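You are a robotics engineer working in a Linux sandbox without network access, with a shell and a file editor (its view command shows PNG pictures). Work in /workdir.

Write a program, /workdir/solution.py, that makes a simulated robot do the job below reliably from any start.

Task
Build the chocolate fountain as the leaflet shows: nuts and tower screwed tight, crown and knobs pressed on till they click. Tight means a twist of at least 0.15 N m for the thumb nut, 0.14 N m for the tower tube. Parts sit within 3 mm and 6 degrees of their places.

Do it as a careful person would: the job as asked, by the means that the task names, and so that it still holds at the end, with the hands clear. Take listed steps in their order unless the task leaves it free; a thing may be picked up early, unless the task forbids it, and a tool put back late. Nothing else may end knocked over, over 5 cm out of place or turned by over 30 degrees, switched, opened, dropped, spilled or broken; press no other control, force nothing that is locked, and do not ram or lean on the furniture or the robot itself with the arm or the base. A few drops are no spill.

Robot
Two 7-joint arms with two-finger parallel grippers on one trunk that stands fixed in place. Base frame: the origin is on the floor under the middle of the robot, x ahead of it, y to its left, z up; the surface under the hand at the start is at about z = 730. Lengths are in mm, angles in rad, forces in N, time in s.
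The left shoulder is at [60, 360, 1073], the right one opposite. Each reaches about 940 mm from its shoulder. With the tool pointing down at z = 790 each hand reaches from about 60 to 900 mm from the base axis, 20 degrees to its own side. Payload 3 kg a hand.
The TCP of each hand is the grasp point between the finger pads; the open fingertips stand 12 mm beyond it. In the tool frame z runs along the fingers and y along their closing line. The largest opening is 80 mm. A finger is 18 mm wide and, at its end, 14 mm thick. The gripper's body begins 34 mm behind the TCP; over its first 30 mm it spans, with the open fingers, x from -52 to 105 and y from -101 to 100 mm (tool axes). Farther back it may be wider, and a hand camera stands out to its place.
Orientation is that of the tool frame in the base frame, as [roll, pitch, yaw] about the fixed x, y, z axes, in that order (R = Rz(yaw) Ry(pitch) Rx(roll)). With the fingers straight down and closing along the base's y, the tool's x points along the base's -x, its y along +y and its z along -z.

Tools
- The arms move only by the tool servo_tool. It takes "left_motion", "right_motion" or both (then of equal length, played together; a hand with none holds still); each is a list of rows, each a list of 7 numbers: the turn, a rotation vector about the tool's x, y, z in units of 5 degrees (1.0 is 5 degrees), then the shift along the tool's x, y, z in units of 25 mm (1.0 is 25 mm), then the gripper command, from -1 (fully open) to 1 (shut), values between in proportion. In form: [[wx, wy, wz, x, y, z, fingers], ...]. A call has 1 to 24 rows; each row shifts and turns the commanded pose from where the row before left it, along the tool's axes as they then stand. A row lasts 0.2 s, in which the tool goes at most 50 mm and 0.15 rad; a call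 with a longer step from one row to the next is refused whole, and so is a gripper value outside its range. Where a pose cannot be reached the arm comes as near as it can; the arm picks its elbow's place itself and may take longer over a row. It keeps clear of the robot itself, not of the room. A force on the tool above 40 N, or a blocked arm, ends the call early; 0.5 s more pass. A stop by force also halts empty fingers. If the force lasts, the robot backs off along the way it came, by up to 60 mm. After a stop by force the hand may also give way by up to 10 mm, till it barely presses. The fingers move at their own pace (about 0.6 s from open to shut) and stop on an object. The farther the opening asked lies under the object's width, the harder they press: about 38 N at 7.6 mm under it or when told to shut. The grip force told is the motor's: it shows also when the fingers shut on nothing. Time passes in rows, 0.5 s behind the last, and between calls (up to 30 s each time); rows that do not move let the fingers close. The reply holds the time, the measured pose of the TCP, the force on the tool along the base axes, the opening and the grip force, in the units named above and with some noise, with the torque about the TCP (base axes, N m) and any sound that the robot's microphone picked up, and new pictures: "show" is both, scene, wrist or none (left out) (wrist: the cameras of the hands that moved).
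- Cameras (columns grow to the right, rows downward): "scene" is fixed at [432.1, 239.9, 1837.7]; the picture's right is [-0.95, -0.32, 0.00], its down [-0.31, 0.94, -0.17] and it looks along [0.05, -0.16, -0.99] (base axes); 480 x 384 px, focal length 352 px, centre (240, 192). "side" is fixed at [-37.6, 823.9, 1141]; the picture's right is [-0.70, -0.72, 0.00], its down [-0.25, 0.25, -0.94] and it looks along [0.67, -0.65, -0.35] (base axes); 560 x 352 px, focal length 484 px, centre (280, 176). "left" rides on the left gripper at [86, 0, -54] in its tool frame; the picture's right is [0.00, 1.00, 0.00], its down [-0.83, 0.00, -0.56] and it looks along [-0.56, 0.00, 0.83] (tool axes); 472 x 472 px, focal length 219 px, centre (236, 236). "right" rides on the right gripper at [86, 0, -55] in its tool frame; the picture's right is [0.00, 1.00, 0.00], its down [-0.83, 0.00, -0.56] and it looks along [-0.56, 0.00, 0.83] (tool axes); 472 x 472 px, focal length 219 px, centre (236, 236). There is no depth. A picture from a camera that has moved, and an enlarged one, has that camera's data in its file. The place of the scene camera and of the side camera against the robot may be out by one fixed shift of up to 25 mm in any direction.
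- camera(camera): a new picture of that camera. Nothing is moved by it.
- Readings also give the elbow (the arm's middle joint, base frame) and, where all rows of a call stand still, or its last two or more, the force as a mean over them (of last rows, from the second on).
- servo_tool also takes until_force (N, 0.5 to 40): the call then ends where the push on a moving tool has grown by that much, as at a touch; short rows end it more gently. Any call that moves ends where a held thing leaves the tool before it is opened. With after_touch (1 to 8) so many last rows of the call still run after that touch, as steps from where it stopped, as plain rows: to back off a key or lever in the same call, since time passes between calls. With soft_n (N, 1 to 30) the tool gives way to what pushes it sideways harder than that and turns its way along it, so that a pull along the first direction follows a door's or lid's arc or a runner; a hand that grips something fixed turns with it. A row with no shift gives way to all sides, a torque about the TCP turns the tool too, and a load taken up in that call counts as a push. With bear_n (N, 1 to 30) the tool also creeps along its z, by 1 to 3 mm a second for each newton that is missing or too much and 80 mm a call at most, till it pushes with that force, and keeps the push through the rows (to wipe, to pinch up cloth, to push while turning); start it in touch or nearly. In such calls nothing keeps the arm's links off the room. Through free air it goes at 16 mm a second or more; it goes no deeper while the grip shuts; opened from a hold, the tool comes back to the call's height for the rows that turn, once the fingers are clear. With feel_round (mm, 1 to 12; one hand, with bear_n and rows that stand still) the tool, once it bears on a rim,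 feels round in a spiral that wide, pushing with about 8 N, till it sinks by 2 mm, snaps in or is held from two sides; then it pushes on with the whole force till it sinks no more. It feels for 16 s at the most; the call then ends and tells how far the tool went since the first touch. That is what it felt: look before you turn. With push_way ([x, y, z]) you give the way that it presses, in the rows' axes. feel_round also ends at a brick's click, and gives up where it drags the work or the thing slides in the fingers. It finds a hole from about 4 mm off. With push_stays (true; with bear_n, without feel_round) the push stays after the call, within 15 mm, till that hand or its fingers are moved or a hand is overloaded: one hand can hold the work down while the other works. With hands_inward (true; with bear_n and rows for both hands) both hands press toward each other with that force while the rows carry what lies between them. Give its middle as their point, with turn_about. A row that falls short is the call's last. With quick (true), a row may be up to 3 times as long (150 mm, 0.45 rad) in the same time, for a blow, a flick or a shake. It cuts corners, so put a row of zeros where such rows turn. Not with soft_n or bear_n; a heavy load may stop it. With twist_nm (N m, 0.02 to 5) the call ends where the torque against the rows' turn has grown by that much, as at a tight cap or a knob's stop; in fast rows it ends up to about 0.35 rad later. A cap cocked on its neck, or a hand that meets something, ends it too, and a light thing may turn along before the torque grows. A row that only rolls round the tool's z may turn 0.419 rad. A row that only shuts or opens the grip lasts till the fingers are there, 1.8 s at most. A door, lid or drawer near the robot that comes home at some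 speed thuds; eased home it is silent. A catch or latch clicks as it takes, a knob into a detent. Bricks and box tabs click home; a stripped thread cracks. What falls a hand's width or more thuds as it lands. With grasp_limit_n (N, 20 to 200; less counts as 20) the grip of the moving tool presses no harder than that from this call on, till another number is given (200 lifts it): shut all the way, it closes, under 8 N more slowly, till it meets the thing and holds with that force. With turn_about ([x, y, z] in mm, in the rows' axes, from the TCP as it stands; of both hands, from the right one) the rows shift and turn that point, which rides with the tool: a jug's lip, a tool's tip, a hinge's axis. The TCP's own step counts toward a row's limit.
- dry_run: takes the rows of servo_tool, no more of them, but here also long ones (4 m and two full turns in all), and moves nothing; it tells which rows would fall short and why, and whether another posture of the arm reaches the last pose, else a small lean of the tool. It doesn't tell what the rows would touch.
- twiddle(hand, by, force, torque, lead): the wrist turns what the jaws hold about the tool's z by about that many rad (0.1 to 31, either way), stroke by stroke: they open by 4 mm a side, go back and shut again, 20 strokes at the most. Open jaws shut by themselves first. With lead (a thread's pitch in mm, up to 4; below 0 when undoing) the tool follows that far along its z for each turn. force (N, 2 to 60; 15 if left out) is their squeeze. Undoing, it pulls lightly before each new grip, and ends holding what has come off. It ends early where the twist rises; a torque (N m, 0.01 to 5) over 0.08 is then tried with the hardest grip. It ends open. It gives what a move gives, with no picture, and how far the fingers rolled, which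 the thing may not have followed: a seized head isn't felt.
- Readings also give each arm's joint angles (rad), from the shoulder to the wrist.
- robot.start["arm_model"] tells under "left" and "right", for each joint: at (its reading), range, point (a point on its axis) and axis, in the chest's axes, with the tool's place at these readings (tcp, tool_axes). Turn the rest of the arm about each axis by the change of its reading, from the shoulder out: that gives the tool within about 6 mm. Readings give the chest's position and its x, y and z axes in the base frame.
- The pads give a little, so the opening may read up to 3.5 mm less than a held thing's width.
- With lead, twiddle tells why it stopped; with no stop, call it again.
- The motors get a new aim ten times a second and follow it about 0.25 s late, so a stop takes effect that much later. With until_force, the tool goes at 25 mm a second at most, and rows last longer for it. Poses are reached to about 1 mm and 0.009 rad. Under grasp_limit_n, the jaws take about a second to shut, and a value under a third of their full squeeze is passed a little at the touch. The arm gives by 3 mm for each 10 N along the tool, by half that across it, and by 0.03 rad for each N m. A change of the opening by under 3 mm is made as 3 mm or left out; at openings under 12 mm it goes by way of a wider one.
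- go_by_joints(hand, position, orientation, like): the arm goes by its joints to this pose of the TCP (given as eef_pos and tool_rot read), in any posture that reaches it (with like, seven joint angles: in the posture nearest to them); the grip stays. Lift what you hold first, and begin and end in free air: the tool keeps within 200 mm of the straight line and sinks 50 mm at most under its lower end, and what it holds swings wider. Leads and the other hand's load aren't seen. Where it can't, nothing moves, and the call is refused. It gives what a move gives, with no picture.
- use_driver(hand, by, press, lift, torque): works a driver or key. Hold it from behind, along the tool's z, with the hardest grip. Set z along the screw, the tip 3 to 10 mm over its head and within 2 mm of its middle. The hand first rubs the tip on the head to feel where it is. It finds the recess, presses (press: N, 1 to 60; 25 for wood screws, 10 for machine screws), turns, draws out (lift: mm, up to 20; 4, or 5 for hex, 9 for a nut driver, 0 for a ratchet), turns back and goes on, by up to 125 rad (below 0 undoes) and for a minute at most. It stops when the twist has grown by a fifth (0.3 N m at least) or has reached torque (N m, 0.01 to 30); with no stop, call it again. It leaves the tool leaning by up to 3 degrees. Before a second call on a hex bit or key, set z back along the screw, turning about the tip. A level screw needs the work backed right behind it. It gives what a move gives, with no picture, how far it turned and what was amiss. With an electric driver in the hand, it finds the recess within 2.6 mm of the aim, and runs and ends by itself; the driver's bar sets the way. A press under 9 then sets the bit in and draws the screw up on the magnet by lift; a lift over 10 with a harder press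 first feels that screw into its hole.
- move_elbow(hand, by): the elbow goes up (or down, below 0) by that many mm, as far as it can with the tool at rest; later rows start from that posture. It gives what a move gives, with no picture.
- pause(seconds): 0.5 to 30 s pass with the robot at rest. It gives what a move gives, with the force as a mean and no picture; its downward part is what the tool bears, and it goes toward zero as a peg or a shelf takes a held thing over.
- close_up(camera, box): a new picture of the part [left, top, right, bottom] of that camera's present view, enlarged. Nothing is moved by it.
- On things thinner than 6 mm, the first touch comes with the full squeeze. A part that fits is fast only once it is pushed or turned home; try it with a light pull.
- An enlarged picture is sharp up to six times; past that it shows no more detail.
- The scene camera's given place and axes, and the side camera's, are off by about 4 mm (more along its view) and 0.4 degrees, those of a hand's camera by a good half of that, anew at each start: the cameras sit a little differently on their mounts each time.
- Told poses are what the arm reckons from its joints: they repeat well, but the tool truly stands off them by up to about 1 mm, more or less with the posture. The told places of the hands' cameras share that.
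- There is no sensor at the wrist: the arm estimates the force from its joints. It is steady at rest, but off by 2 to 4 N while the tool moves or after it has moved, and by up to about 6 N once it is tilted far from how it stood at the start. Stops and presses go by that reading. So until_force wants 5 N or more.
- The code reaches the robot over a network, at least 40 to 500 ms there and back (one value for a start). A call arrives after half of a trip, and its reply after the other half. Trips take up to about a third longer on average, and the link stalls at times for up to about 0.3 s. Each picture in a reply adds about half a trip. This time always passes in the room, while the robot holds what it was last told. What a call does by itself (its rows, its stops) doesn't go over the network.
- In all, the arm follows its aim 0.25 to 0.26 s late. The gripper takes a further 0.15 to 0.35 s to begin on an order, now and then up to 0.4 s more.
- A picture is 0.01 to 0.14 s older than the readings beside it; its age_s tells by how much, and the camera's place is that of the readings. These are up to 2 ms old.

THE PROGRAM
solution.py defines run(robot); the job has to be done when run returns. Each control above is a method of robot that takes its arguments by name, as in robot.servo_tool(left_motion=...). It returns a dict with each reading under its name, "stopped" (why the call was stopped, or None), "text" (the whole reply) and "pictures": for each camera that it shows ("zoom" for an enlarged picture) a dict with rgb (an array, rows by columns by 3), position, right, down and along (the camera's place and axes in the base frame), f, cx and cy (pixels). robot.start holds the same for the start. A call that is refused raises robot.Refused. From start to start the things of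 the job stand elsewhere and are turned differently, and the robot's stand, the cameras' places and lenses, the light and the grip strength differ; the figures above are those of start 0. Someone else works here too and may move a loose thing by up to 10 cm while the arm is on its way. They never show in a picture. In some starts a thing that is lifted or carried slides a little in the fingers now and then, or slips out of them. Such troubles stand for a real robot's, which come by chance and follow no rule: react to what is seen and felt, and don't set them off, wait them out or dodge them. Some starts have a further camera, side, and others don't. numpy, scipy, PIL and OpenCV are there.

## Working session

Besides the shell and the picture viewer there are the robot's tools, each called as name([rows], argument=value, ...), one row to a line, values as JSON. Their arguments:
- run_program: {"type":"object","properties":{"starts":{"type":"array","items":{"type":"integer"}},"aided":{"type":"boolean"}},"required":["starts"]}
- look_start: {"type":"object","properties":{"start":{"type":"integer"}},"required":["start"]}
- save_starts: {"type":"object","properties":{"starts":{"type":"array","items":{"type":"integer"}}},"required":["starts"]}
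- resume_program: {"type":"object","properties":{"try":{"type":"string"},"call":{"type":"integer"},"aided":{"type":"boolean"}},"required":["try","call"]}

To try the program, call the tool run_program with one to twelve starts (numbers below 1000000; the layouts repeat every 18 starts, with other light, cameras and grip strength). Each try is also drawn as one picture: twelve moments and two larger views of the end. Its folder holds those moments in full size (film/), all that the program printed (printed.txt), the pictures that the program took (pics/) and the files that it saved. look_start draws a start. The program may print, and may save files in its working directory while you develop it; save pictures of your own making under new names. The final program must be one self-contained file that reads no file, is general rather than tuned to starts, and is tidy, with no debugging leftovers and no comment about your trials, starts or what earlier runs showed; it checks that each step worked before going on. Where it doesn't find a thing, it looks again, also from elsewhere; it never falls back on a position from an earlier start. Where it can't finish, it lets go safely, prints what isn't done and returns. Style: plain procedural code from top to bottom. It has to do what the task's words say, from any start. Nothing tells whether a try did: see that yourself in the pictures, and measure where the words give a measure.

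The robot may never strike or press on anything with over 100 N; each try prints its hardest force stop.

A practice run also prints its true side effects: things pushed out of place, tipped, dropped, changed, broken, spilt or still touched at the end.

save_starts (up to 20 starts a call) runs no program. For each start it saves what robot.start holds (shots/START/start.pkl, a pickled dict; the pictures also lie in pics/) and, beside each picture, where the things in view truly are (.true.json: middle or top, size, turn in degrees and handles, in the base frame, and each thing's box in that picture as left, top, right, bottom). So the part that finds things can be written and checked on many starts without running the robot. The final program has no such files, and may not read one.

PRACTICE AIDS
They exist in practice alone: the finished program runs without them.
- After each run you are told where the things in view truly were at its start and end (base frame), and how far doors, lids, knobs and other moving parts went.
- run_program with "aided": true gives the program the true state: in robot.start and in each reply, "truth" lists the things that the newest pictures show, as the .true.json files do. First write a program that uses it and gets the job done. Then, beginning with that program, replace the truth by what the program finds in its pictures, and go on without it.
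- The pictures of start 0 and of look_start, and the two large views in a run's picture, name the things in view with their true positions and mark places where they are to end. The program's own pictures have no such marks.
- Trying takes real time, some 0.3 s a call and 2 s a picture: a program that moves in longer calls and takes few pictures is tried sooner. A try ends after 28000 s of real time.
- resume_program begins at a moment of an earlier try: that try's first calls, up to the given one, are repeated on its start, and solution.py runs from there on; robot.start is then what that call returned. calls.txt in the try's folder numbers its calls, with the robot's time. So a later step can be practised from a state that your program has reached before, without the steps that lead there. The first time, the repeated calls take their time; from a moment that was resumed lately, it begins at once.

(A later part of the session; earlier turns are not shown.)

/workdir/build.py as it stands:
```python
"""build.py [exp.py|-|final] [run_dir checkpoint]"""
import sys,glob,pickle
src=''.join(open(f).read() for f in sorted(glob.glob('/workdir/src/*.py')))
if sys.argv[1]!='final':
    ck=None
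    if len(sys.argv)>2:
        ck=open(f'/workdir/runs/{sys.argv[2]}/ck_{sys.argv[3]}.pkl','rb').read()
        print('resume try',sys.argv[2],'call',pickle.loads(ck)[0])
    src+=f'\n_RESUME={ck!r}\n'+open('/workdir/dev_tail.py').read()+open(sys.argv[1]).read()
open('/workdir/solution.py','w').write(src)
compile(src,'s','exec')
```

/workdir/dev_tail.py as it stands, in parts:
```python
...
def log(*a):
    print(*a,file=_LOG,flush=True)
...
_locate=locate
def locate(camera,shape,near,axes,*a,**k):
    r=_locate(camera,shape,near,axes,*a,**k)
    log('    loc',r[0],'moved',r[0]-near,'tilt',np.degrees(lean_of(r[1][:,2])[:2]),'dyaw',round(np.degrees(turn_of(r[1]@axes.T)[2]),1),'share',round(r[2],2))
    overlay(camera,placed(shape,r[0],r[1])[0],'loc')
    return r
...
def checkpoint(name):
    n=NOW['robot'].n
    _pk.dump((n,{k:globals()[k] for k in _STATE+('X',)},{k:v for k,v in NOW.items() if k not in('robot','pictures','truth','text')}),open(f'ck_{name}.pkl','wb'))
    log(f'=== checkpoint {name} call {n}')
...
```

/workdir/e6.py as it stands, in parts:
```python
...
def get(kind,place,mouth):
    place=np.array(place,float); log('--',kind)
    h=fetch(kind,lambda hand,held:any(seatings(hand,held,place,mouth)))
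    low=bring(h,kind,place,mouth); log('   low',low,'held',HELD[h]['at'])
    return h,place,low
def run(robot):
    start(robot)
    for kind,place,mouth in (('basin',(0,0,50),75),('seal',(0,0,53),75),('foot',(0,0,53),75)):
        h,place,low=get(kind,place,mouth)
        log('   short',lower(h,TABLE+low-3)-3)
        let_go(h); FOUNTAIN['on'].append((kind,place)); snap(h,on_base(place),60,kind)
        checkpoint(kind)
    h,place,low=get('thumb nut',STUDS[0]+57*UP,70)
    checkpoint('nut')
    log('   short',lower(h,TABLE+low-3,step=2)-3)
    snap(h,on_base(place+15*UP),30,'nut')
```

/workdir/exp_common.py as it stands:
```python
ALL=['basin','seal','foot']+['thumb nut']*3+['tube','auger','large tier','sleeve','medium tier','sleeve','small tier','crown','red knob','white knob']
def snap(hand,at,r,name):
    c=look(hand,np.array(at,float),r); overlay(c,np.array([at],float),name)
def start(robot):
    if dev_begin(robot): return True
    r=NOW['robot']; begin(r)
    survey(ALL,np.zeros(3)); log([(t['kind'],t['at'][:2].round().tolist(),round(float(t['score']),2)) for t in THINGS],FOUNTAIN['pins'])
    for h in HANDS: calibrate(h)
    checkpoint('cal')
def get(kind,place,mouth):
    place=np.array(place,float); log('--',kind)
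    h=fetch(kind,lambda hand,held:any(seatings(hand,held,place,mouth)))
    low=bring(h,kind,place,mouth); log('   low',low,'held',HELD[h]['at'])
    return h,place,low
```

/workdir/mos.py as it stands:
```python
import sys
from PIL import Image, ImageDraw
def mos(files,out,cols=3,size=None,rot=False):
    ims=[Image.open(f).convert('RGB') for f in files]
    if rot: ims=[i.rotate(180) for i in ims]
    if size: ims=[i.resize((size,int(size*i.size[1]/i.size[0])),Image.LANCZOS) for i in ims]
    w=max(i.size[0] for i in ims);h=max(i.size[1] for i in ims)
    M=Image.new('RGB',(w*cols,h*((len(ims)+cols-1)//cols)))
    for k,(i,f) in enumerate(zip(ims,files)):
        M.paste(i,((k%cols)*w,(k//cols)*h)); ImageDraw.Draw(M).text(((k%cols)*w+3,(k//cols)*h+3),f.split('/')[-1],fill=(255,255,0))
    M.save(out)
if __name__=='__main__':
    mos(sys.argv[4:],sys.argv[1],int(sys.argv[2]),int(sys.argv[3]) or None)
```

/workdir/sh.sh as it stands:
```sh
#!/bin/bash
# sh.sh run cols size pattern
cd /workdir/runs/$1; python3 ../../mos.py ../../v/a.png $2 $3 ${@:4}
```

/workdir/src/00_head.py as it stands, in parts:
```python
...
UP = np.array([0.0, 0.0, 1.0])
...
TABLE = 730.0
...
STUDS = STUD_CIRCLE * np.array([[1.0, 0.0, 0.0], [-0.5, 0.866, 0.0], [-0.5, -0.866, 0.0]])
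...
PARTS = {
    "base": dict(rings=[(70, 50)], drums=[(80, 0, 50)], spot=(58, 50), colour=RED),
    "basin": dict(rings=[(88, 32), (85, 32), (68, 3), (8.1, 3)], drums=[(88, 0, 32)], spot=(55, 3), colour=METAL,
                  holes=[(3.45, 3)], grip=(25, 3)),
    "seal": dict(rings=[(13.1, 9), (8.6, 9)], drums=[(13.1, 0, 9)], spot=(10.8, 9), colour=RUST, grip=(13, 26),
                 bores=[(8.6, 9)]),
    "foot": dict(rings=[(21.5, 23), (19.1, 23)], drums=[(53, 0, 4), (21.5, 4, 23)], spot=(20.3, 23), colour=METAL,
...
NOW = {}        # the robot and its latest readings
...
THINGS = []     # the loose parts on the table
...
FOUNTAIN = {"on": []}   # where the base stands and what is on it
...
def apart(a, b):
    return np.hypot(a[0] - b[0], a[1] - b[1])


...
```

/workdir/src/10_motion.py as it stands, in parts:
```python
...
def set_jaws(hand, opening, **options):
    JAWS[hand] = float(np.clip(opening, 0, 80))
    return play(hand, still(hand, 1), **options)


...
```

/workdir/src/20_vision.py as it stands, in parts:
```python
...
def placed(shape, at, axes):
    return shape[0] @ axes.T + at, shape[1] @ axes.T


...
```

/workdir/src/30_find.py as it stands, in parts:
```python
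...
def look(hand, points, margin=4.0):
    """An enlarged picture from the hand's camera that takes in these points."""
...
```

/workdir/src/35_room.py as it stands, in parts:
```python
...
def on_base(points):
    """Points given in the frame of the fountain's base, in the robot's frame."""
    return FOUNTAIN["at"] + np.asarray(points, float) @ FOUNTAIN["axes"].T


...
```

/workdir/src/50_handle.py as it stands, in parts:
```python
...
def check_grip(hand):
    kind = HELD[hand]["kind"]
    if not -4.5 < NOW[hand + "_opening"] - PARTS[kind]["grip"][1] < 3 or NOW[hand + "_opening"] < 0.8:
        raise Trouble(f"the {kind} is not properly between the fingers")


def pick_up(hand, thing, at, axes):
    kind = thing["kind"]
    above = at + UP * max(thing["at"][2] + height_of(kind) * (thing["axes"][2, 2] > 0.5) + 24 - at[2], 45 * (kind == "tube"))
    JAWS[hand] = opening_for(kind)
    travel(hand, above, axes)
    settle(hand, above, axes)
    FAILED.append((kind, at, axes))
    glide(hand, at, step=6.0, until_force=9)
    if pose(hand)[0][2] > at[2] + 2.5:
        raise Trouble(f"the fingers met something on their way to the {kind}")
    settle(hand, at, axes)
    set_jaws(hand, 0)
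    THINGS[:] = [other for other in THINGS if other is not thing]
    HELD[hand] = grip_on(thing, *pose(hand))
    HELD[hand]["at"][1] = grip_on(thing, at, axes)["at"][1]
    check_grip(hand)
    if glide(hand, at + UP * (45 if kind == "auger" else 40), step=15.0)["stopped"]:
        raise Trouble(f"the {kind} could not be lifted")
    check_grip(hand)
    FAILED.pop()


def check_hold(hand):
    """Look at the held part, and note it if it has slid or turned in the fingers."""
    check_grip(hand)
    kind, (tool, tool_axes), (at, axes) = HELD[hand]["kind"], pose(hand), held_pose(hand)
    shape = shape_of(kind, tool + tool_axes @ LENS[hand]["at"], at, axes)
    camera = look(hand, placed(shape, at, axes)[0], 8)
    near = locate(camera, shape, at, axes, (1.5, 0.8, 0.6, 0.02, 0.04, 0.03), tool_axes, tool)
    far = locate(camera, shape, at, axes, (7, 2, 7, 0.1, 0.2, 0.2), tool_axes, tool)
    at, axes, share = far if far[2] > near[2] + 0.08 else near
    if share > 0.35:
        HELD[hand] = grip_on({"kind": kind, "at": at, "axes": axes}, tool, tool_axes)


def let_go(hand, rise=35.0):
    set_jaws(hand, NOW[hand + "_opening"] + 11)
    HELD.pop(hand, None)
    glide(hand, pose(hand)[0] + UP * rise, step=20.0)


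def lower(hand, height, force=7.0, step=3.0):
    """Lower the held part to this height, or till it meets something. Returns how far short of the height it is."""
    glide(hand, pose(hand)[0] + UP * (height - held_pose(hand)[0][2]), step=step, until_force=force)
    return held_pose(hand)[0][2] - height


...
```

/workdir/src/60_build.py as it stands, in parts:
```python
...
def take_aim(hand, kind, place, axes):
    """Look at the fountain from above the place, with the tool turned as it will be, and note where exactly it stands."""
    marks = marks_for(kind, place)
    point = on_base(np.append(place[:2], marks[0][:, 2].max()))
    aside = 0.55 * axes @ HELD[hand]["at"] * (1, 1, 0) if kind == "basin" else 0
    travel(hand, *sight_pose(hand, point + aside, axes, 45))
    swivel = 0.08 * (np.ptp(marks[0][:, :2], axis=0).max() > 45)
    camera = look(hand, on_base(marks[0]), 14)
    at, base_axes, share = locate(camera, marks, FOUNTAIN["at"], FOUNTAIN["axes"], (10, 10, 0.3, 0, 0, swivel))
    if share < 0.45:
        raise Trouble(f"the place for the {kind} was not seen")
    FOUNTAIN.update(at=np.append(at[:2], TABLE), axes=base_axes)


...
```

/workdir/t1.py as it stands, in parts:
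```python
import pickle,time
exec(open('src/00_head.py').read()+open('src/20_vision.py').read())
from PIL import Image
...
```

```bash
cd /workdir; tail -n +8 runs/016_start0/log.txt | cut -c1-210; wc -l solution.py
```

```text
    loc [ 705.2  -102.83  730.01] moved [  7.36 -12.97   0.01] tilt [0. 0.] dyaw -0.0 share 0.37
    loc [693.03 -92.68 742.  ] moved [-4.8  -2.81 -0.  ] tilt [ 0. -0.] dyaw 59.4 share 0.52
    loc [701.83 -88.28 742.01] moved [8.8  4.4  0.01] tilt [0. 0.] dyaw -56.7 share 0.39
    loc [702.2  -82.99 730.  ] moved [4.36 6.87 0.  ] tilt [-0.  0.] dyaw 0.0 share 0.29
    loc [ 903.64 -105.47  742.  ] moved [-3.12 10.23 -0.  ] tilt [-0. -0.] dyaw -14.7 share 0.1
    loc [ 901.01 -104.25  742.  ] moved [-2.63  1.22 -0.  ] tilt [-0. -0.] dyaw 16.6 share 0.1
    loc [ 912.81 -107.55  730.  ] moved [6.05 8.15 0.  ] tilt [0. 0.] dyaw 0.0 share 0.09
    loc [ 730.63 -505.24  742.  ] moved [-4.05 -3.59 -0.  ] tilt [ 0. -0.] dyaw -5.2 share 0.12
    loc [ 729.71 -505.59  742.  ] moved [-0.92 -0.35 -0.  ] tilt [ 0. -0.] dyaw -8.2 share 0.07
    loc [ 737.33 -494.75  730.  ] moved [ 2.64  6.9  -0.  ] tilt [ 0. -0.] dyaw 0.0 share 0.11
    loc [ 722.1  -351.97  742.  ] moved [-11.08  -8.25  -0.  ] tilt [ 0. -0.] dyaw 86.7 share 0.15
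    loc [ 721.68 -352.35  742.  ] moved [-0.43 -0.38 -0.  ] tilt [ 0. -0.] dyaw 3.9 share 0.07
    loc [ 722.17 -358.65  730.  ] moved [-11.02 -14.92  -0.  ] tilt [-0.  0.] dyaw -0.0 share 0.13
    loc [444.6  -23.06 730.2 ] moved [-0.4  -0.06  0.2 ] tilt [-0.  0.] dyaw -0.0 share 0.72
    loc [578.81 492.45 730.17] moved [-0.19  0.45  0.17] tilt [0. 0.] dyaw 0.0 share 0.86
    loc [444.93 506.   730.07] moved [-0.07  0.    0.07] tilt [0. 0.] dyaw 0.0 share 0.87
    loc [779.86 -43.85 729.82] moved [-0.14  0.15 -0.18] tilt [-0. -0.] dyaw 0.0 share 0.88
    loc [489.26 184.71 730.1 ] moved [ 0.26 -0.29  0.1 ] tilt [0. 0.] dyaw 0.0 share 0.9
    loc [742.17 316.2  730.14] moved [0.17 0.2  0.14] tilt [ 0. -0.] dyaw 0.0 share 0.88
    loc [742.23 316.17 730.14] moved [ 0.06 -0.03  0.  ] tilt [-0. -0.] dyaw 51.1 share 0.86
    loc [742.25 316.2  730.15] moved [0.07 0.   0.  ] tilt [-0. -0.] dyaw 0.0 share 0.87
    loc [576.56 488.56 730.03] moved [-0.44  0.56  0.03] tilt [-0.  0.] dyaw 0.0 share 0.79
    loc [576.54 488.63 730.03] moved [-0.02  0.07  0.  ] tilt [ 0. -0.] dyaw -32.9 share 0.09
    loc [576.5  488.66 730.03] moved [-0.06  0.1   0.  ] tilt [-0. -0.] dyaw -0.0 share 0.43
    loc [715.24 488.97 730.16] moved [ 0.24 -0.03  0.16] tilt [ 0. -0.] dyaw 0.0 share 0.89
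    loc [543.23 356.98 730.81] moved [ 0.23 -0.02  0.81] tilt [ 0. -0.] dyaw -0.0 share 0.96
    loc [543.25 357.   730.81] moved [0.02 0.02 0.  ] tilt [ 0. -0.] dyaw 0.0 share 1.0
    loc [543.29 356.99 730.83] moved [0.05 0.01 0.02] tilt [ 0. -0.] dyaw 0.0 share 0.97
    loc [807.24 208.18 730.13] moved [0.24 0.18 0.13] tilt [0. 0.] dyaw 0.0 share 0.93
    loc [488.08 187.2  729.97] moved [ 0.08  0.2  -0.03] tilt [0. 0.] dyaw 0.0 share 0.81
    loc [478.99 235.78 730.04] moved [-0.01 -0.22  0.04] tilt [-0.  0.] dyaw -0.0 share 0.8
    loc [488.2   53.99 730.06] moved [ 0.2  -0.01  0.06] tilt [0. 0.] dyaw 0.0 share 0.83
    loc [716.31 489.88 730.15] moved [ 0.31 -0.12  0.15] tilt [ 0. -0.] dyaw 0.0 share 0.56
    loc [444.55 -17.35 730.34] moved [-0.45  0.65  0.34] tilt [0. 0.] dyaw 0.0 share 0.7
    loc [444.75 -19.89 730.73] moved [0.75 2.11 0.73] tilt [0. 0.] dyaw -0.0 share 0.18
    loc [ 685.15 -230.44  730.06] moved [ 0.15 -0.44  0.06] tilt [ 0. -0.] dyaw -0.0 share 0.37
    loc [712.91 -81.8  730.03] moved [-0.09  0.2   0.03] tilt [-0. -0.] dyaw 0.0 share 0.33
    loc [ 479.71 -221.97  729.79] moved [-0.29 -0.97 -0.21] tilt [-0.  0.] dyaw 0.0 share 0.4
    loc [ 479.68 -221.81  729.79] moved [-0.02  0.16 -0.  ] tilt [-0.  0.] dyaw -54.2 share 0.04
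    loc [ 479.67 -221.88  729.78] moved [-0.04  0.09 -0.  ] tilt [0. 0.] dyaw 0.0 share 0.19
    loc [449.51 -13.92 730.08] moved [-0.49  0.08  0.08] tilt [ 0. -0.] dyaw -0.0 share 0.34
    loc [449.38 -13.9  730.08] moved [-0.13  0.02  0.  ] tilt [0. 0.] dyaw 32.6 share 0.06
    loc [449.37 -13.89 730.09] moved [-0.14  0.03  0.  ] tilt [ 0. -0.] dyaw 0.1 share 0.19
    loc [ 479.73 -222.37  730.13] moved [-0.27 -0.37  0.13] tilt [-0. -0.] dyaw 0.0 share 0.93
    loc [489.43  63.37 730.13] moved [-0.57  0.37  0.13] tilt [-0.  0.] dyaw 0.0 share 0.53
    loc [483.07 -94.15 729.97] moved [ 0.07 -0.15 -0.03] tilt [-0.  0.] dyaw -0.0 share 0.82
    loc [488.7   59.07 730.03] moved [-0.3   0.07  0.03] tilt [ 0. -0.] dyaw 0.0 share 0.9
    loc [ 727.81 -230.1   729.94] moved [-0.19 -0.1  -0.06] tilt [-0. -0.] dyaw -0.0 share 0.56
    loc [510.66 -90.53 753.11] moved [-6.71 -0.56  0.01] tilt [-52.52  76.61] dyaw 4.4 share 0.54
    loc [612.85 -15.65 752.95] moved [-11.77  12.39  -0.15] tilt [ 57.12 -73.03] dyaw 8.0 share 0.32
    loc [542.95  96.35 753.71] moved [1.95 7.28 0.61] tilt [-93.25   5.79] dyaw -3.6 share 0.33
    loc [549.02 212.47 752.84] moved [ 8.02 -0.45 -0.26] tilt [92.43 -3.83] dyaw -2.4 share 0.33
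    loc [379.56 158.84 753.1 ] moved [ -5.44 -11.24  -0.  ] tilt [-92.85  -0.61] dyaw 0.4 share 0.33
    loc [379.31 292.42 753.11] moved [-5.69 -1.5   0.01] tilt [92.88 -0.29] dyaw -0.2 share 0.21
    loc [587.7   93.29 754.15] moved [8.17 3.88 1.05] tilt [-93.63   4.6 ] dyaw 3.2 share 0.31
    loc [592.07 210.34 752.92] moved [-0.4  -2.24 -0.18] tilt [92.6  -1.62] dyaw 5.0 share 0.27
    loc [616.48 116.41 753.74] moved [-3.09 26.29  0.64] tilt [ -1.4  -93.42] dyaw 11.1 share 0.28
    loc [494.54 113.46 753.17] moved [-3.9  -2.41  0.07] tilt [ 6.97 92.71] dyaw 7.7 share 0.28
    loc [509.62 -84.2  753.16] moved [-1.75 -4.24  0.07] tilt [-51.88  77.15] dyaw 3.9 share 0.63
    loc [614.54 -14.65 753.03] moved [-4.09  3.39 -0.07] tilt [ 50.63 -77.76] dyaw 3.1 share 0.38
    loc [702.24 -86.63 753.14] moved [-1.13  5.33  0.04] tilt [-52.1   76.96] dyaw 4.1 share 0.21
    loc [818.79 -28.06 753.05] moved [ 8.16  1.98 -0.05] tilt [ 39.69 -83.89] dyaw -4.7 share 0.22
    loc [1033.61 -467.63  752.38] moved [10.08 11.96 -0.72] tilt [-90.4   15.13] dyaw -3.5 share 0.0
    loc [1043.3  -345.48  754.17] moved [ 6.83 10.94  1.07] tilt [ 90.35 -27.94] dyaw -11.2 share 0.0
    loc [1035.02 -423.59  753.12] moved [-1.45 -1.01  0.02] tilt [-92.49  -8.55] dyaw -0.7 share 0.17
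    loc [1028.6  -296.66  753.06] moved [ 5.08  2.75 -0.04] tilt [92.71  3.95] dyaw -3.6 share 0.17
    loc [1046.72 -315.1   753.06] moved [ 3.14  1.37 -0.04] tilt [  0.49 -92.82] dyaw 6.3 share 0.27
    loc [ 919.44 -314.82  753.11] moved [ -0.98 -11.29   0.01] tilt [ 0.89 92.88] dyaw 5.5 share 0.27
    loc [693.29 -88.16 742.  ] moved [ 0.02 -1.84 -0.  ] tilt [-0.  0.] dyaw 79.0 share 0.48
#13 servo left=8 t42 [ 380.8  520.1 1060.1] F[-1.2  1.1  0.4] M[-0.09 -0.02 -0.07] o79.9 g0.1 
#14 servo right=9 t45 [ 381.2 -518.8 1058.1] F[ 0.6 -0.7  0.1] M[-0.07  0.14 -0.14] o79.9 g0.1 
[('auger', [693.0, -86.0], 0.47), ('red knob', [489.0, 59.0], 0.87), ('seal', [807.0, 208.0], 0.87), ('basin', [543.0, 357.0], 0.87), ('foot', [742.0, 316.0], 0.83), ('small tier', [480.0, -222.0], 0.83), ('lar
#15 servo left=9 t48 [714.4 489.7 927.3] F[-0.8 -0.7  0.9] M[ 0.02 -0.1  -0.22] o79.9 g0.0 
    loc [713.59 488.66 759.77] moved [-1.65 -0.32  2.77] tilt [-0. -0.] dyaw -0.0 share 0.97
    mount left [ 0.01 -1.33  1.96] [0.03 0.   0.  ] misfit 0.65
#17 servo left=11 t52 [715.7 487.8 811. ] F[-0.2 -0.4  0.2] M[ 0.04  0.09 -0.08] o79.9 g0.1 
    loc [715.91 494.1  757.95] moved [2.33 5.45 0.95] tilt [-0.  0.] dyaw 0.0 share 0.95
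    mount left [1.73 1.3  4.27] [-0.04  0.08  0.03] misfit 1.42
#19 servo left=11 t56 [775.9 431.  812.4] F[ 0.1 -0.4  1.3] M[ 0.08  0.14 -0.08] o79.9 g0.2 
    loc [717.16 490.21 757.68] moved [ 1.25 -3.89  0.68] tilt [-0.  0.] dyaw -0.0 share 0.74
    mount left [1.35 1.45 4.66] [0.05 0.18 0.06] misfit 1.55
#21 servo left=11 t60 [714.9 489.2 812.7] F[-0.8 -1.   0.5] M[0.1  0.1  0.02] o79.9 g0.0 
    loc [717.42 489.83 757.13] moved [ 0.26 -0.38  0.13] tilt [-0.  0.] dyaw 0.0 share 0.74
    mount left [1.41 1.64 4.79] [ 0.08  0.17 -0.07] misfit 1.6
#23 servo left=10 t63 [ 378.6  520.3 1058.3] F[-1.1 -0.3 -0.1] M[ 0.11 -0.01  0.  ] o79.9 g0.0 
#24 servo right=9 t66 [ 479.6 -224.1  921.7] F[ 1.8 -0.7  0.5] M[0.11 0.07 0.  ] o79.9 g0.2 
    loc [ 480.64 -224.02  753.26] moved [ 0.91 -1.65  0.26] tilt [-0.  0.] dyaw -0.0 share 0.9
    mount right [ 0.   -0.13  0.19] [0. 0. 0.] misfit 0.06
#26 servo right=11 t70 [ 479.7 -221.6  808.5] F[ 1.  -1.8  1.2] M[ 0.17  0.18 -0.03] o79.9 g0.0 
    loc [ 480.12 -221.3   753.87] moved [-0.52  2.72  0.87] tilt [0. 0.] dyaw 0.0 share 0.75
    mount right [0.13 1.12 1.6 ] [-0.04  0.02  0.01] misfit 0.54
#28 servo right=11 t74 [ 561.8 -210.7  807.6] F[ 1.4 -0.1  0.8] M[-0.2   0.21 -0.04] o79.9 g0.0 
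    loc [ 482.16 -222.77  753.83] moved [ 2.05 -1.47  0.83] tilt [0. 0.] dyaw 0.0 share 0.87
    mount right [0.39 0.77 1.73] [-0.16 -0.01 -0.03] misfit 0.59
#30 servo right=11 t77 [ 479.8 -223.3  807.8] F[ 1.4 -0.6  1.1] M[ 0.06  0.13 -0.17] o79.9 g0.0 
    loc [ 482.63 -222.55  753.56] moved [0.47 0.22 0.56] tilt [-0.  0.] dyaw 0.0 share 0.84
    mount right [0.8  0.82 2.19] [-0.18 -0.08 -0.14] misfit 0.95
=== checkpoint cal call 31
-- basin
#32 dry every row is in reach
#33 servo right=17 t82 [ 378.8 -519.5 1060.3] F[ 1.9 -0.5  1.3] M[-0.02  0.37 -0.13] o79.9 g0.0 
#34 servo left=9 t85 [610.7 344.9 866.1] F[-1.5  1.2  1.5] M[-0.1  -0.05 -0.04] o79.9 g0.0 
    loc [546.53 359.14 730.03] moved [3.24 2.15 0.03] tilt [ 0. -0.] dyaw -0.0 share 0.89
    loc [546.45 359.16 730.03] moved [-0.08  0.02  0.  ] tilt [ 0. -0.] dyaw 0.2 share 0.96
    loc [546.47 359.17 730.07] moved [-0.06  0.03  0.03] tilt [ 0. -0.] dyaw -0.0 share 0.95
    loc [546.38 359.19 730.09] moved [-0.09  0.03  0.03] tilt [ 0. -0.] dyaw -0.0 share 0.98
    loc [546.32 359.2  730.09] moved [-0.06  0.01  0.  ] tilt [ 0. -0.] dyaw 0.0 share 1.0
    loc [546.33 359.2  730.13] moved [-0.05  0.01  0.03] tilt [ 0. -0.] dyaw -0.0 share 0.99
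#37 dry every row is in reach
#38 servo left=5 t88 [588.8 431.7 785.3] F[-0.5 -1.   2. ] M[ 0.18  0.08 -0.06] o22.4 g0.1 
#39 servo left=1 t89 [588.7 432.  786.7] F[0.4 0.7 1.7] M[-0.05  0.05 -0.04] o22.4 g0.0 
#40 servo left=6 until_force=9 t91 [588.5 431.9 755.9] F[0.  0.4 2.5] M[ 0.   0.1 -0.2] o22.4 g0.0 
#41 servo left=1 t93 [588.5 432.1 755. ] F[-1.4  0.1  1.7] M[ 0.19 -0.24 -0.11] o2.6 g38.1 
#42 servo left=3 t94 [587.7 432.3 795.4] F[-0.5 -0.2 -0.5] M[ 0.2  -0.08 -0.17] o2.6 g37.8 
#43 servo left=10 t97 [672.1  76.1 851.7] F[-1.1  0.1 -1. ] M[ 0.25 -0.14 -0.1 ] o2.6 g38.1 
    loc [671.52 149.12 729.99] moved [ 2.48  4.02 -0.01] tilt [-0.  0.] dyaw 2.7 share 0.78
    loc [623.27   7.59 827.9 ] moved [ 0.87 -0.97  0.96] tilt [-0.82  0.15] dyaw 0.6 share 0.66
    loc [623.31   8.1  828.24] moved [ 0.91 -0.46  1.29] tilt [-0.71  0.37] dyaw 0.1 share 0.76
#46 servo left=4 t100 [716.5 219.6 834.6] F[-0.2 -0.4  0.3] M[ 0.26 -0.09 -0.17] o2.6 g37.8 
    loc [671.09 150.07 809.24] moved [-0.06  0.35 -0.56] tilt [ 0.3  -0.33] dyaw -0.2 share 0.76
    loc [671.17 149.92 809.06] moved [ 0.02  0.2  -0.73] tilt [ 0.19 -0.23] dyaw -0.0 share 0.84
#48 servo left=1 t101 [716.6 219.5 835. ] F[-0.1 -0.7  0.4] M[ 0.27 -0.07 -0.2 ] o2.6 g37.9 
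#49 servo left=1 t102 [717.2 218.8 834.6] F[0.2 0.9 0.1] M[ 0.2  -0.03 -0.11] o2.6 g38.1 
   low 50.0 held [ -0.19 -72.77  47.37]
#50 servo left=11 until_force=7.0 t105 [717.3 218.7 805.3] F[-1.9  0.4  4.1] M[ 0.05  0.   -0.25] o2.6 g38.3 
   short 0.2697171950651409
#51 servo left=1 t107 [717.4 219.  805.3] F[-0.7 -0.1  2.6] M[ 0.17  0.05 -0.3 ] o13.9 g0.0 
#52 servo left=2 t108 [716.9 217.4 838.1] F[-2.   0.1  1.1] M[-0.05 -0.32 -0.05] o13.9 g0.0 
=== checkpoint basin call 53
-- seal
#54 dry every row is in reach
#55 servo left=17 t114 [770.4 187.3 786.2] F[-0.6  0.2 -0.2] M[-0.01  0.01 -0.1 ] o79.9 g0.1 
    loc [808.48 210.83 729.99] moved [ 1.24  2.65 -0.01] tilt [ 0. -0.] dyaw -0.0 share 0.97
    loc [808.4  210.82 729.98] moved [-0.09 -0.01 -0.01] tilt [-0. -0.] dyaw -0.0 share 0.99
#58 dry every row is in reach
#59 servo left=2 t117 [808.4 211.  763.2] F[-1.  -0.4  0.9] M[ 0.03 -0.12 -0.09] o38.0 g0.1 
#60 servo left=4 until_force=9 t118 [808.  210.7 742.9] F[-0.7  0.1 -0.4] M[-0.1  -0.11 -0.12] o38.0 g0.0 
#61 servo left=1 t120 [807.9 210.6 742.9] F[-0.6 -0.1 -0.6] M[-0.07 -0.09 -0.13] o14.9 g37.6 
1219 solution.py
```

```bash
cd /workdir; python3 - <<'E'
p='src/50_handle.py'; s=open(p).read()
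s=s.replace('''    set_jaws(hand, 0)
    THINGS''','''    set_jaws(hand, PARTS[kind].get("shut", 0))
    THINGS''')
s=s.replace('''    if not -4.5 < NOW[hand + "_opening"] - PARTS[kind]["grip"][1] < 3 or NOW[hand + "_opening"] < 0.8:''','''    opening, width = NOW[hand + "_opening"], PARTS[kind]["grip"][1]
    if not max(width - 4.5, 0.8) < opening < width + 3 or NOW[hand + "_grip_force"] < 2:''')
open(p,'w').write(s)
p='src/00_head.py'; s=open(p).read()
s=s.replace('''                 bores=[(8.6, 9)]),''','''                 shut=23, bores=[(8.6, 9)]),''')
open(p,'w').write(s)
p='dev_tail.py'; s=open(p).read()
s=s.replace('''    r=_locate(camera,shape,near,axes,*a,**k)
''','''    r=_locate(camera,shape,near,axes,*a,**k)
    if camera['rgb'].shape[0]>600: return r
''')
open(p,'w').write(s)
p='e6.py'; s=open(p).read()
s=s.replace('''        h,place,low=get(kind,place,mouth)
        log''','''        if kind in dict(FOUNTAIN['on']): continue
        h,place,low=get(kind,place,mouth)
        log''')
open(p,'w').write(s)
E
python3 build.py e6.py 016_start0 basin
```

```text
resume try 016_start0 call 53
```

resume_program(try="016_start0", call=53)

```text
start 0: the program crashed; ended at 128 s after 15 calls; force stops 0; side effects: fountain seal is still touched; picture: runs/017_start0/film.png
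truly, at the start (base frame, mm): fountain base middle [639.0, 150.0, 767.0], turned -93.0 degrees; fountain basin middle [546.0, 359.0, 746.0], turned -90.0 degrees; shaft seal middle [808.0, 211.0, 734.0], turned -132.0 degrees; tower foot middle [747.0, 308.0, 741.0], turned -159.0 degrees; auger middle [700.0, -89.0, 814.0], turned -97.0 degrees; large tier middle [717.0, 490.0, 743.0], turned -103.0 degrees; spacer sleeve middle [448.0, 507.0, 737.0], turned 115.0 degrees; medium tier middle [731.0, -229.0, 742.0], turned 170.0 degrees; spacer sleeve middle [581.0, 494.0, 737.0], turned 118.0 degrees; small tier middle [483.0, -222.0, 741.0], turned 45.0 degrees; thumb nut middle [491.0, 191.0, 745.0], turned 139.0 degrees; thumb nut middle [482.0, 239.0, 745.0], turned 177.0 degrees; thumb nut middle [485.0, -94.0, 745.0], turned 112.0 degrees; tower tube middle [563.0, -50.0, 750.0], turned 117.0 degrees; crown middle [447.0, -18.0, 745.0], turned -8.0 degrees; heat knob middle [490.0, 59.0, 739.0], turned 150.0 degrees
truly, at the end (base frame, mm): fountain base middle [639.0, 150.0, 767.0], turned -93.0 degrees; fountain basin middle [670.0, 147.0, 796.0], turned -93.0 degrees; shaft seal middle [671.0, 151.0, 814.0], turned -106.0 degrees; tower foot middle [747.0, 308.0, 741.0], turned -159.0 degrees; auger middle [700.0, -89.0, 814.0], turned -97.0 degrees; large tier middle [717.0, 490.0, 743.0], turned -103.0 degrees; spacer sleeve middle [448.0, 507.0, 737.0], turned 115.0 degrees; medium tier middle [731.0, -229.0, 742.0], turned 170.0 degrees; spacer sleeve middle [581.0, 494.0, 737.0], turned 118.0 degrees; small tier middle [483.0, -222.0, 741.0], turned 45.0 degrees; thumb nut middle [491.0, 191.0, 745.0], turned 139.0 degrees; thumb nut middle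 [482.0, 239.0, 745.0], turned 177.0 degrees; thumb nut middle [485.0, -94.0, 745.0], turned 112.0 degrees; tower tube middle [563.0, -50.0, 750.0], turned 117.0 degrees; crown middle [447.0, -18.0, 745.0], turned -8.0 degrees; heat knob middle [490.0, 59.0, 739.0], turned 150.0 degrees
Traceback (most recent call last):
  File "solution.py", line 1215, in run
    h,place,low=get(kind,place,mouth)
                ~~~^^^^^^^^^^^^^^^^^^
  File "solution.py", line 1209, in get
    low=bring(h,kind,place,mouth); log('   low',low,'held',HELD[h]['at'])
  File "solution.py", line 1117, in bring
    check_hold(hand)
    ~~~~~~~~~~^^^^^^
  File "solution.py", line 991, in check_hold
    check_grip(hand)
    ~~~~~~~~~~^^^^^^
  File "solution.py", line 964, in check_grip
    raise Trouble(f"the {kind} is not properly between the fingers")
<run_path>.Trouble: the seal is not properly between the fingers
```

```bash
cd /workdir; cat runs/017_start0/log.txt | cut -c1-170; ./sh.sh 017_start0 5 380 'o*.jpg'
```

```text
-- seal
#54 dry every row is in reach
#55 servo left=17 t114 [769.8 187.5 786.9] F[-0.7  0.  -0.2] M[ 0.03  0.04 -0.01] o79.9 g0.1 
    loc [807.87 211.07 729.99] moved [ 0.63  2.9  -0.01] tilt [-0. -0.] dyaw -0.0 share 0.99
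    loc [808.11 211.13 729.98] moved [ 0.24  0.05 -0.01] tilt [-0. -0.] dyaw 0.0 share 0.98
#58 dry every row is in reach
#59 servo left=2 t117 [808.  211.2 763.3] F[0.2 0.5 0.8] M[-0.14 -0.04 -0.08] o38.0 g0.0 
#60 servo left=4 until_force=9 t119 [809.2 210.9 742.9] F[ 0.3 -1.2  1.6] M[ 0.04  0.16 -0.06] o38.0 g0.1 
#61 servo left=1 t120 [807.7 211.4 743.1] F[-0.3  0.3  1. ] M[ 0.03  0.05 -0.14] o38.0 g0.0 
#62 servo left=1 t120 [807.8 211.2 743.1] F[-0.3  0.1  1.1] M[ 0.05  0.04 -0.15] o38.0 g0.0 
#63 servo left=1 t122 [807.8 211.2 743. ] F[-0.8  0.4  0.8] M[ 0.01  0.04 -0.15] o23.8 g2.6 
#64 servo left=3 t123 [807.8 210.4 782.5] F[-0.6 -0.4  0.1] M[ 0.07  0.06 -0.13] o23.8 g2.1 
#65 servo left=7 t126 [635.   92.9 849.6] F[-0.3  0.7  1.3] M[ 0.12  0.03 -0.1 ] o23.8 g2.4 
    loc [671.02 148.77 730.  ] moved [-0.5  -0.35  0.  ] tilt [-0.  0.] dyaw 0.4 share 0.53
    loc [634.66  91.91 836.83] moved [-0.58 -1.2   0.25] tilt [ 0.17 -0.03] dyaw -0.0 share 0.46
    loc [634.99  90.51 836.24] moved [-0.25 -2.6  -0.34] tilt [-0.59 -0.42] dyaw -0.1 share 0.55
#68 servo left=2 t128 [671.4 150.7 823.1] F[-1.1  0.   0.1] M[ 0.02  0.   -0.11] o23.8 g1.9 
```

View /workdir/v/a.png

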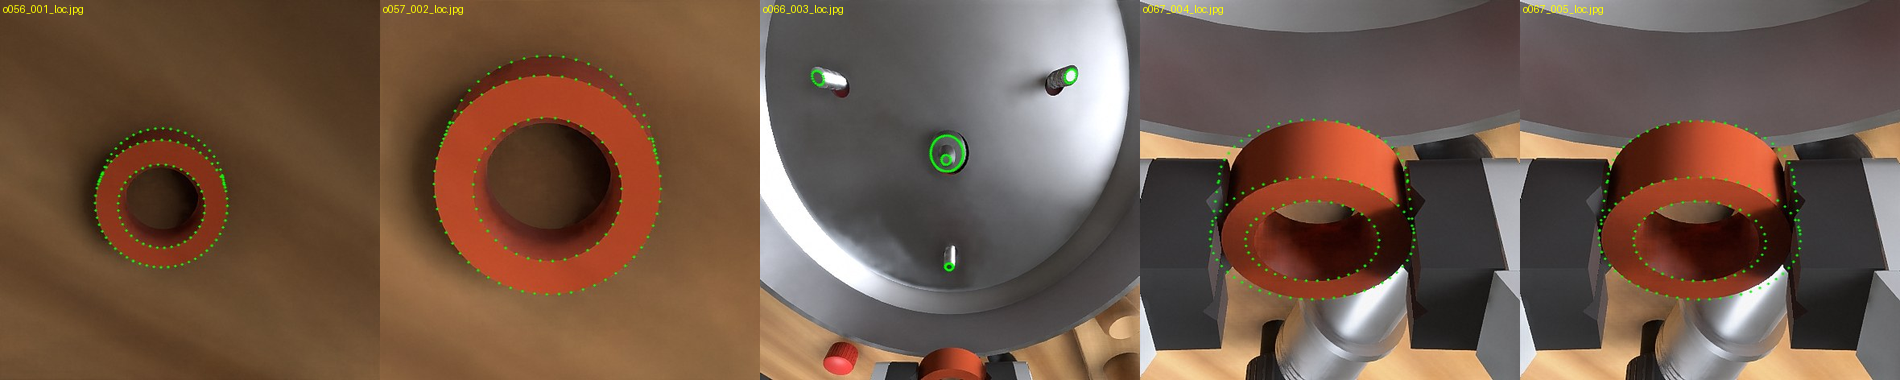

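```bash
cd /workdir; python3 - <<'E'
p='src/50_handle.py'; s=open(p).read()
s=s.replace('''NOW[hand + "_grip_force"] < 2:''','''NOW[hand + "_grip_force"] < 0.7:''')
s=s.replace('''    camera = look(hand, placed(shape, at, axes)[0], 8)
''','''    if "shut" in PARTS[kind]:
        across = tool_axes[:, 1] @ axes
        squash = np.outer(across, across) * (1 - NOW[hand + "_opening"] / PARTS[kind]["grip"][1])
        shape = placed(shape, 0, np.eye(3) - squash)
    camera = look(hand, placed(shape, at, axes)[0], 8)
''')
open(p,'w').write(s)
p='src/60_build.py'; s=open(p).read()
s=s.replace('''    at, base_axes, share = locate(camera, marks, FOUNTAIN["at"], FOUNTAIN["axes"], (10, 10, 0.3, 0, 0, swivel))
    if share < 0.45:
''','''    fits = [locate(camera, marks, FOUNTAIN["at"], FOUNTAIN["axes"], np.array([3, 3, 0.3, 0, 0, swivel]) * (k, k, 1, 1, 1, k))
            for k in (1, 4)]
    at, base_axes, share = fits[fits[1][2] > fits[0][2] + 0.1]
    if share < 0.35:
''').replace("swivel = 0.08 *","swivel = 0.025 *")
open(p,'w').write(s)
E
cat >> exp_common.py <<'E'
def run(robot):
    import traceback
    try: start(robot); main()
    except Exception: log(traceback.format_exc()[-700:])
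def done(kind,place=None): return any(k==kind and (place is None or apart(p,place)<5 and abs(p[2]-place[2])<5) for k,p in FOUNTAIN['on'])
E
(cat exp_common.py; cat <<'E'
def main():
    for kind,place,mouth in (('basin',(0,0,50),75),('seal',(0,0,53),75),('foot',(0,0,53),75)):
        if done(kind): continue
        h,place,low=get(kind,place,mouth)
        log('   short',lower(h,TABLE+low-3)-3)
        snap(h,on_base(place),25,kind)
        let_go(h); FOUNTAIN['on'].append((kind,place)); snap(h,on_base(place),25 if kind=='seal' else 55,kind)
        checkpoint(kind)
    h,place,low=get('thumb nut',STUDS[0]+57*UP,70)
    checkpoint('nut')
    log('   short',lower(h,TABLE+low-3,step=2)-3)
    snap(h,on_base(place+15*UP),30,'nut')
E
) > e6.py; python3 build.py e6.py 016_start0 basin
```

```text
resume try 016_start0 call 53
```

resume_program(try="016_start0", call=53)

```text
start 0: the program ran to its end; ended at 204 s after 79 calls; force stops 0; side effects: fountain nut2 is still touched; picture: runs/018_start0/film.png
truly, at the start (base frame, mm): fountain base middle [639.0, 150.0, 767.0], turned -93.0 degrees; fountain basin middle [546.0, 359.0, 746.0], turned -90.0 degrees; shaft seal middle [808.0, 211.0, 734.0], turned -132.0 degrees; tower foot middle [747.0, 308.0, 741.0], turned -159.0 degrees; auger middle [700.0, -89.0, 814.0], turned -97.0 degrees; large tier middle [717.0, 490.0, 743.0], turned -103.0 degrees; spacer sleeve middle [448.0, 507.0, 737.0], turned 115.0 degrees; medium tier middle [731.0, -229.0, 742.0], turned 170.0 degrees; spacer sleeve middle [581.0, 494.0, 737.0], turned 118.0 degrees; small tier middle [483.0, -222.0, 741.0], turned 45.0 degrees; thumb nut middle [491.0, 191.0, 745.0], turned 139.0 degrees; thumb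 nut middle [482.0, 239.0, 745.0], turned 177.0 degrees; thumb nut middle [485.0, -94.0, 745.0], turned 112.0 degrees; tower tube middle [563.0, -50.0, 750.0], turned 117.0 degrees; crown middle [447.0, -18.0, 745.0], turned -8.0 degrees; heat knob middle [490.0, 59.0, 739.0], turned 150.0 degrees
truly, at the end (base frame, mm): fountain base middle [640.0, 151.0, 767.0], turned -93.0 degrees; fountain basin middle [671.0, 150.0, 796.0], turned -93.0 degrees; shaft seal middle [670.0, 149.0, 787.0], turned -105.0 degrees; tower foot middle [682.0, 148.0, 794.0], turned -93.0 degrees; auger middle [700.0, -89.0, 814.0], turned -97.0 degrees; large tier middle [717.0, 490.0, 743.0], turned -103.0 degrees; spacer sleeve middle [448.0, 507.0, 737.0], turned 115.0 degrees; medium tier middle [731.0, -229.0, 742.0], turned 170.0 degrees; spacer sleeve middle [581.0, 494.0, 737.0], turned 118.0 degrees; small tier middle [483.0, -222.0, 741.0], turned 45.0 degrees; thumb nut middle [491.0, 191.0, 745.0], turned 139.0 degrees; thumb nut middle [482.0, 239.0, 745.0], turned 177.0 degrees; thumb nut middle [708.0, 144.0, 804.0], turned 93.0 degrees; tower tube middle [563.0, -50.0, 750.0], turned 117.0 degrees; crown middle [447.0, -18.0, 745.0], turned -8.0 degrees; heat knob middle [490.0, 59.0, 739.0], turned 150.0 degrees
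```

```bash
cd /workdir; tail -n +10 runs/018_start0/log.txt | cut -c1-170; ./sh.sh 018_start0 6 320 'o*.jpg'
```

```text
#62 servo left=1 t120 [808.4 211.4 762.6] F[-0.3  0.   1.4] M[-0.12  0.05 -0.12] o38.0 g0.0 
#63 servo left=1 t121 [808.6 210.4 764. ] F[-0.9  0.1  0.4] M[-0.17  0.12 -0.15] o38.0 g0.0 
#64 servo left=4 until_force=9 t123 [808.  211.4 742.6] F[-0.9 -1.   3.6] M[ 0.    0.09 -0.11] o38.0 g0.1 
#65 servo left=1 t124 [808.  211.4 742.6] F[-0.7 -0.9  2.7] M[ 0.02  0.08 -0.08] o38.0 g0.0 
#66 servo left=1 t125 [808.2 210.4 743. ] F[ 0.1 -0.2  1.4] M[-0.05  0.03 -0.15] o38.0 g0.0 
#67 servo left=1 t126 [808.2 210.4 743. ] F[ 0.2 -0.2  1.3] M[-0.06  0.08 -0.16] o38.0 g0.1 
#68 servo left=1 t126 [807.8 211.3 742.8] F[-0.5 -0.1  0.4] M[-0.04 -0.01 -0.14] o38.0 g0.0 
#69 servo left=1 t128 [807.8 211.3 742.7] F[-0.8  0.2  0.4] M[-0.03 -0.03 -0.1 ] o23.8 g2.2 
#70 servo left=3 t129 [808.2 211.4 783.4] F[-1.6  1.   2. ] M[-0.13 -0.05 -0.21] o23.8 g2.5 
#71 servo left=8 t132 [633.3  92.  848.5] F[-0.4  0.7 -0.5] M[-0.02  0.05 -0.05] o23.8 g2.2 
    loc [671.02 148.74 730.  ] moved [-0.5  -0.38 -0.  ] tilt [-0.  0.] dyaw -0.1 share 0.51
    loc [671.08 148.72 730.  ] moved [-0.44 -0.39  0.  ] tilt [-0.  0.] dyaw 0.9 share 0.48
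    loc [633.24  90.57 836.03] moved [-0.23 -1.48  0.24] tilt [-0.36 -0.45] dyaw -0.0 share 0.65
    loc [634.02  91.28 836.73] moved [ 0.55 -0.78  0.94] tilt [-0.29 -0.99] dyaw -0.1 share 0.74
#74 servo left=2 t134 [670.5 148.5 822.2] F[-1.7 -0.3  1.9] M[ 0.   -0.05 -0.16] o23.8 g2.6 
    loc [670.98 148.98 810.18] moved [-0.01  1.2  -0.24] tilt [0.03 0.23] dyaw 0.0 share 0.63
    loc [671.09 149.3  810.36] moved [ 0.11  1.52 -0.06] tilt [0.12 0.11] dyaw 0.1 share 0.76
#76 servo left=1 t136 [670.5 148.9 822.1] F[-0.7  1.3  0.5] M[-0.25 -0.05 -0.15] o23.8 g2.4 
#77 servo left=1 t137 [670.7 147.8 822.2] F[-0.8 -0.4 -0.1] M[-0.04  0.04 -0.14] o23.8 g2.1 
   low 53.0 held [ 1.1   0.16 11.83]
#78 servo left=11 until_force=7.0 t140 [670.8 148.2 796. ] F[0.7 2.5 0.4] M[-0.08  0.12 -0.06] o25.1 g7.8 stopped in row 11 (left hand): the force on the tool changed by 
   short 1.1634792220140753
#80 servo left=1 t141 [669.7 147.4 796.1] F[ 0.1 -0.5  0.3] M[-0.11  0.18 -0.09] o36.0 g0.0 
#81 servo left=2 t143 [670.3 148.3 830.1] F[ 0.1  0.5 -0.5] M[-0.02  0.12 -0.09] o36.0 g0.1 
=== checkpoint seal call 82
-- foot
#83 dry every row is in reach
#84 servo left=5 t146 [708.8 257.2 841.9] F[-0.2  0.1  1.4] M[-0.21  0.14 -0.07] o79.9 g0.2 
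    loc [744.   318.34 730.01] moved [1.75 2.14 0.01] tilt [-0. -0.] dyaw -0.0 share 0.91
    loc [744.03 318.32 730.01] moved [ 0.04 -0.02  0.  ] tilt [-0.  0.] dyaw 0.1 share 0.83
    loc [744.03 318.34 730.04] moved [ 0.03 -0.    0.02] tilt [-0. -0.] dyaw 0.0 share 0.87
    loc [744.05 318.12 730.05] moved [ 0.02 -0.21  0.01] tilt [-0. -0.] dyaw 0.0 share 0.92
    loc [744.09 318.09 730.05] moved [ 0.04 -0.03  0.  ] tilt [-0. -0.] dyaw -0.0 share 0.81
    loc [744.08 318.11 730.07] moved [ 0.03 -0.01  0.02] tilt [-0. -0.] dyaw 0.0 share 0.87
#87 dry every row is in reach
#88 servo left=3 t149 [744.5 316.8 777.1] F[-0.6  0.3  1.4] M[-0.14  0.13 -0.08] o55.1 g0.1 
#89 servo left=1 t150 [743.5 318.8 776.7] F[-0.8  1.2  0.5] M[-0.09  0.07  0.  ] o55.1 g0.0 
#90 servo left=1 t151 [743.9 317.6 777.9] F[-0.8  0.6  0.9] M[-0.06  0.08 -0.13] o55.1 g0.0 
#91 servo left=1 t152 [743.7 318.5 776.7] F[-1.8 -0.3  0.4] M[ 0.13 -0.03 -0.14] o55.1 g0.0 
#92 servo left=1 t153 [744.8 318.  777.2] F[-0.4 -0.7  1.2] M[ 0.1  -0.01 -0.03] o55.1 g0.1 
#93 servo left=5 until_force=9 t155 [743.8 317.6 750. ] F[-1.   1.   0.7] M[-0.07  0.   -0.06] o55.1 g0.1 
#94 servo left=1 t156 [743.8 317.7 749.8] F[-1.1  1.   0.9] M[-0.08  0.01 -0.05] o55.1 g0.1 
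#95 servo left=1 t157 [744.2 319.  749.9] F[-0.3 -0.4  1. ] M[ 0.08 -0.02 -0.03] o55.1 g0.0 
#96 servo left=1 t158 [744.6 317.7 750.9] F[0.9 0.6 0.8] M[-0.02  0.1  -0.21] o55.1 g0.1 
#97 servo left=1 t159 [743.3 318.7 749.9] F[-1.   0.1 -0.8] M[-0.01 -0.05 -0.1 ] o55.1 g0.1 
#98 servo left=1 t161 [743.4 318.8 750. ] F[-1.7  0.6  0.9] M[-0.04  0.02  0.06] o41.9 g38.1 
#99 servo left=3 t162 [744.  317.6 789.4] F[ 0.   0.6 -0.5] M[-0.15  0.08 -0.11] o41.9 g38.1 
#100 servo left=11 t165 [710.8  94.3 850.8] F[0.1 2.  0. ] M[-0.36  0.08  0.02] o41.9 g37.5 
    loc [671.15 148.41 729.99] moved [ 0.13 -0.32 -0.01] tilt [-0.  0.] dyaw -0.1 share 0.71
    loc [671.25 148.4  730.01] moved [ 0.24 -0.34  0.01] tilt [-0. -0.] dyaw 0.6 share 0.67
    loc [711.85  92.97 831.35] moved [ 0.78 -1.07  0.48] tilt [-0.01 -0.39] dyaw -0.2 share 0.86
    loc [711.67  93.18 831.56] moved [ 0.6  -0.87  0.68] tilt [ 0.06 -0.34] dyaw -0.3 share 0.91
#103 servo left=3 t168 [669.2 149.5 830.3] F[-0.3  0.9  0.5] M[-0.01  0.12 -0.18] o41.9 g38.2 
    loc [669.94 148.98 810.57] moved [-0.19  0.82 -0.28] tilt [-0.04  0.09] dyaw -0.1 share 0.88
    loc [670.1  148.82 810.41] moved [-0.03  0.66 -0.44] tilt [-0.11  0.03] dyaw -0.1 share 0.87
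#105 servo left=1 t170 [670.5 148.6 829.5] F[0.2 0.  0.1] M[ 0.01  0.21 -0.21] o41.9 g38.3 
   low 53.0 held [-0.81  0.36 19.73]
#106 servo left=10 until_force=7.0 t173 [670.6 148.2 803. ] F[-0.5  0.7  0.5] M[-0.06  0.16 -0.05] o41.9 g38.5 stopped in row 10 (left hand): the force on the tool change
   short 0.26923614561144404
#108 servo left=1 t174 [670.6 148.2 802.9] F[-1.1  0.8  0.5] M[-0.14  0.15 -0.07] o52.8 g0.0 
#109 servo left=2 t176 [670.5 148.7 837.3] F[-0.6 -0.4  0.2] M[ 0.08  0.05 -0.06] o52.8 g0.1 
=== checkpoint foot call 110
-- thumb nut
#111 dry every row is in reach
#112 servo left=15 t181 [ 422.9 -128.3  808. ] F[ 0.1  1.  -0.3] M[-0.13  0.15 -0.11] o79.9 g0.1 
    loc [485.81 -94.34 730.01] moved [ 2.74 -0.19  0.01] tilt [-0.  0.] dyaw 0.0 share 0.64
    loc [485.76 -94.36 730.02] moved [-0.04 -0.02  0.01] tilt [-0.  0.] dyaw 0.0 share 0.9
#115 dry every row is in reach
#116 servo left=2 t185 [486.5 -94.3 783. ] F[-1.6  0.1  1.5] M[-0.09 -0.07  0.06] o37.0 g0.1 
#117 servo left=1 t186 [485.5 -94.7 782.9] F[-0.8 -0.4  0.7] M[-0.13  0.11 -0.09] o37.0 g0.2 
#118 servo left=4 until_force=9 t187 [486.3 -93.9 760.8] F[ 0.3  0.2 -0.2] M[ 0.12  0.08 -0.12] o37.0 g0.0 
#119 servo left=1 t188 [485.2 -95.3 761.1] F[-1.   1.5  0.3] M[-0.01  0.05 -0.16] o37.0 g0.1 
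#120 servo left=1 t189 [486.  -93.8 760.8] F[-1.5  0.7  0.9] M[ 0.04 -0.02 -0.2 ] o37.0 g0.0 
#121 servo left=1 t190 [486.  -94.  760.9] F[-1.4  0.6  0.9] M[ 0.04 -0.03 -0.18] o37.0 g0.1 
#122 servo left=1 t192 [486.  -94.  760.9] F[-1.3  0.6  0.9] M[ 0.05 -0.04 -0.2 ] o23.8 g37.8 
#123 servo left=3 t193 [486.  -94.  801.3] F[-1.1  0.8  1.1] M[-0.06 -0.04 -0.2 ] o23.8 g37.7 
#124 servo left=7 t195 [647.9 132.1 849.3] F[-0.7 -0.5  0.5] M[ 0.03  0.09 -0.12] o23.8 g38.0 
    loc [670.76 148.78 729.99] moved [-0.39  0.37 -0.01] tilt [-0. -0.] dyaw 0.3 share 0.46
    loc [671.01 148.76 730.  ] moved [-0.14  0.34  0.  ] tilt [-0. -0.] dyaw 0.8 share 0.47
    loc [647.05 132.19 818.46] moved [-0.5   0.28  0.04] tilt [-0.02  0.14] dyaw -0.0 share 0.0
    loc [638.43 128.17 818.22] moved [-9.11 -3.74 -0.2 ] tilt [-4.52  7.64] dyaw 0.6 share 0.26
#127 servo left=2 t198 [715.5 145.2 835.3] F[-0.3  2.3  0.6] M[-0.34  0.08 -0.12] o23.8 g37.9 
    loc [713.64 145.61 804.52] moved [-1.49  0.7   0.11] tilt [0.03 1.15] dyaw -0.0 share 0.09
    loc [705.73 144.53 804.49] moved [-9.4  -0.39  0.08] tilt [0.13 8.55] dyaw -0.8 share 0.28
#129 servo left=1 t200 [714.9 146.3 836.9] F[-2.8 -0.4  0.2] M[ 0.04 -0.14 -0.14] o23.8 g38.1 
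#130 servo left=1 t200 [714.7 146.4 835.5] F[-1.   0.2  0.6] M[-0.13  0.1   0.  ] o23.8 g38.0 
   low 57.0 held [-0.48  0.   30.88]
=== checkpoint nut call 130
#131 servo left=11 until_force=7.0 t204 [714.4 145.7 818.6] F[-2.2 -0.3  1.9] M[ 0.09 -0.03 -0.11] o23.8 g38.3 stopped in row 11 (left hand): the force on the tool change
   short 0.7162517162755648
```

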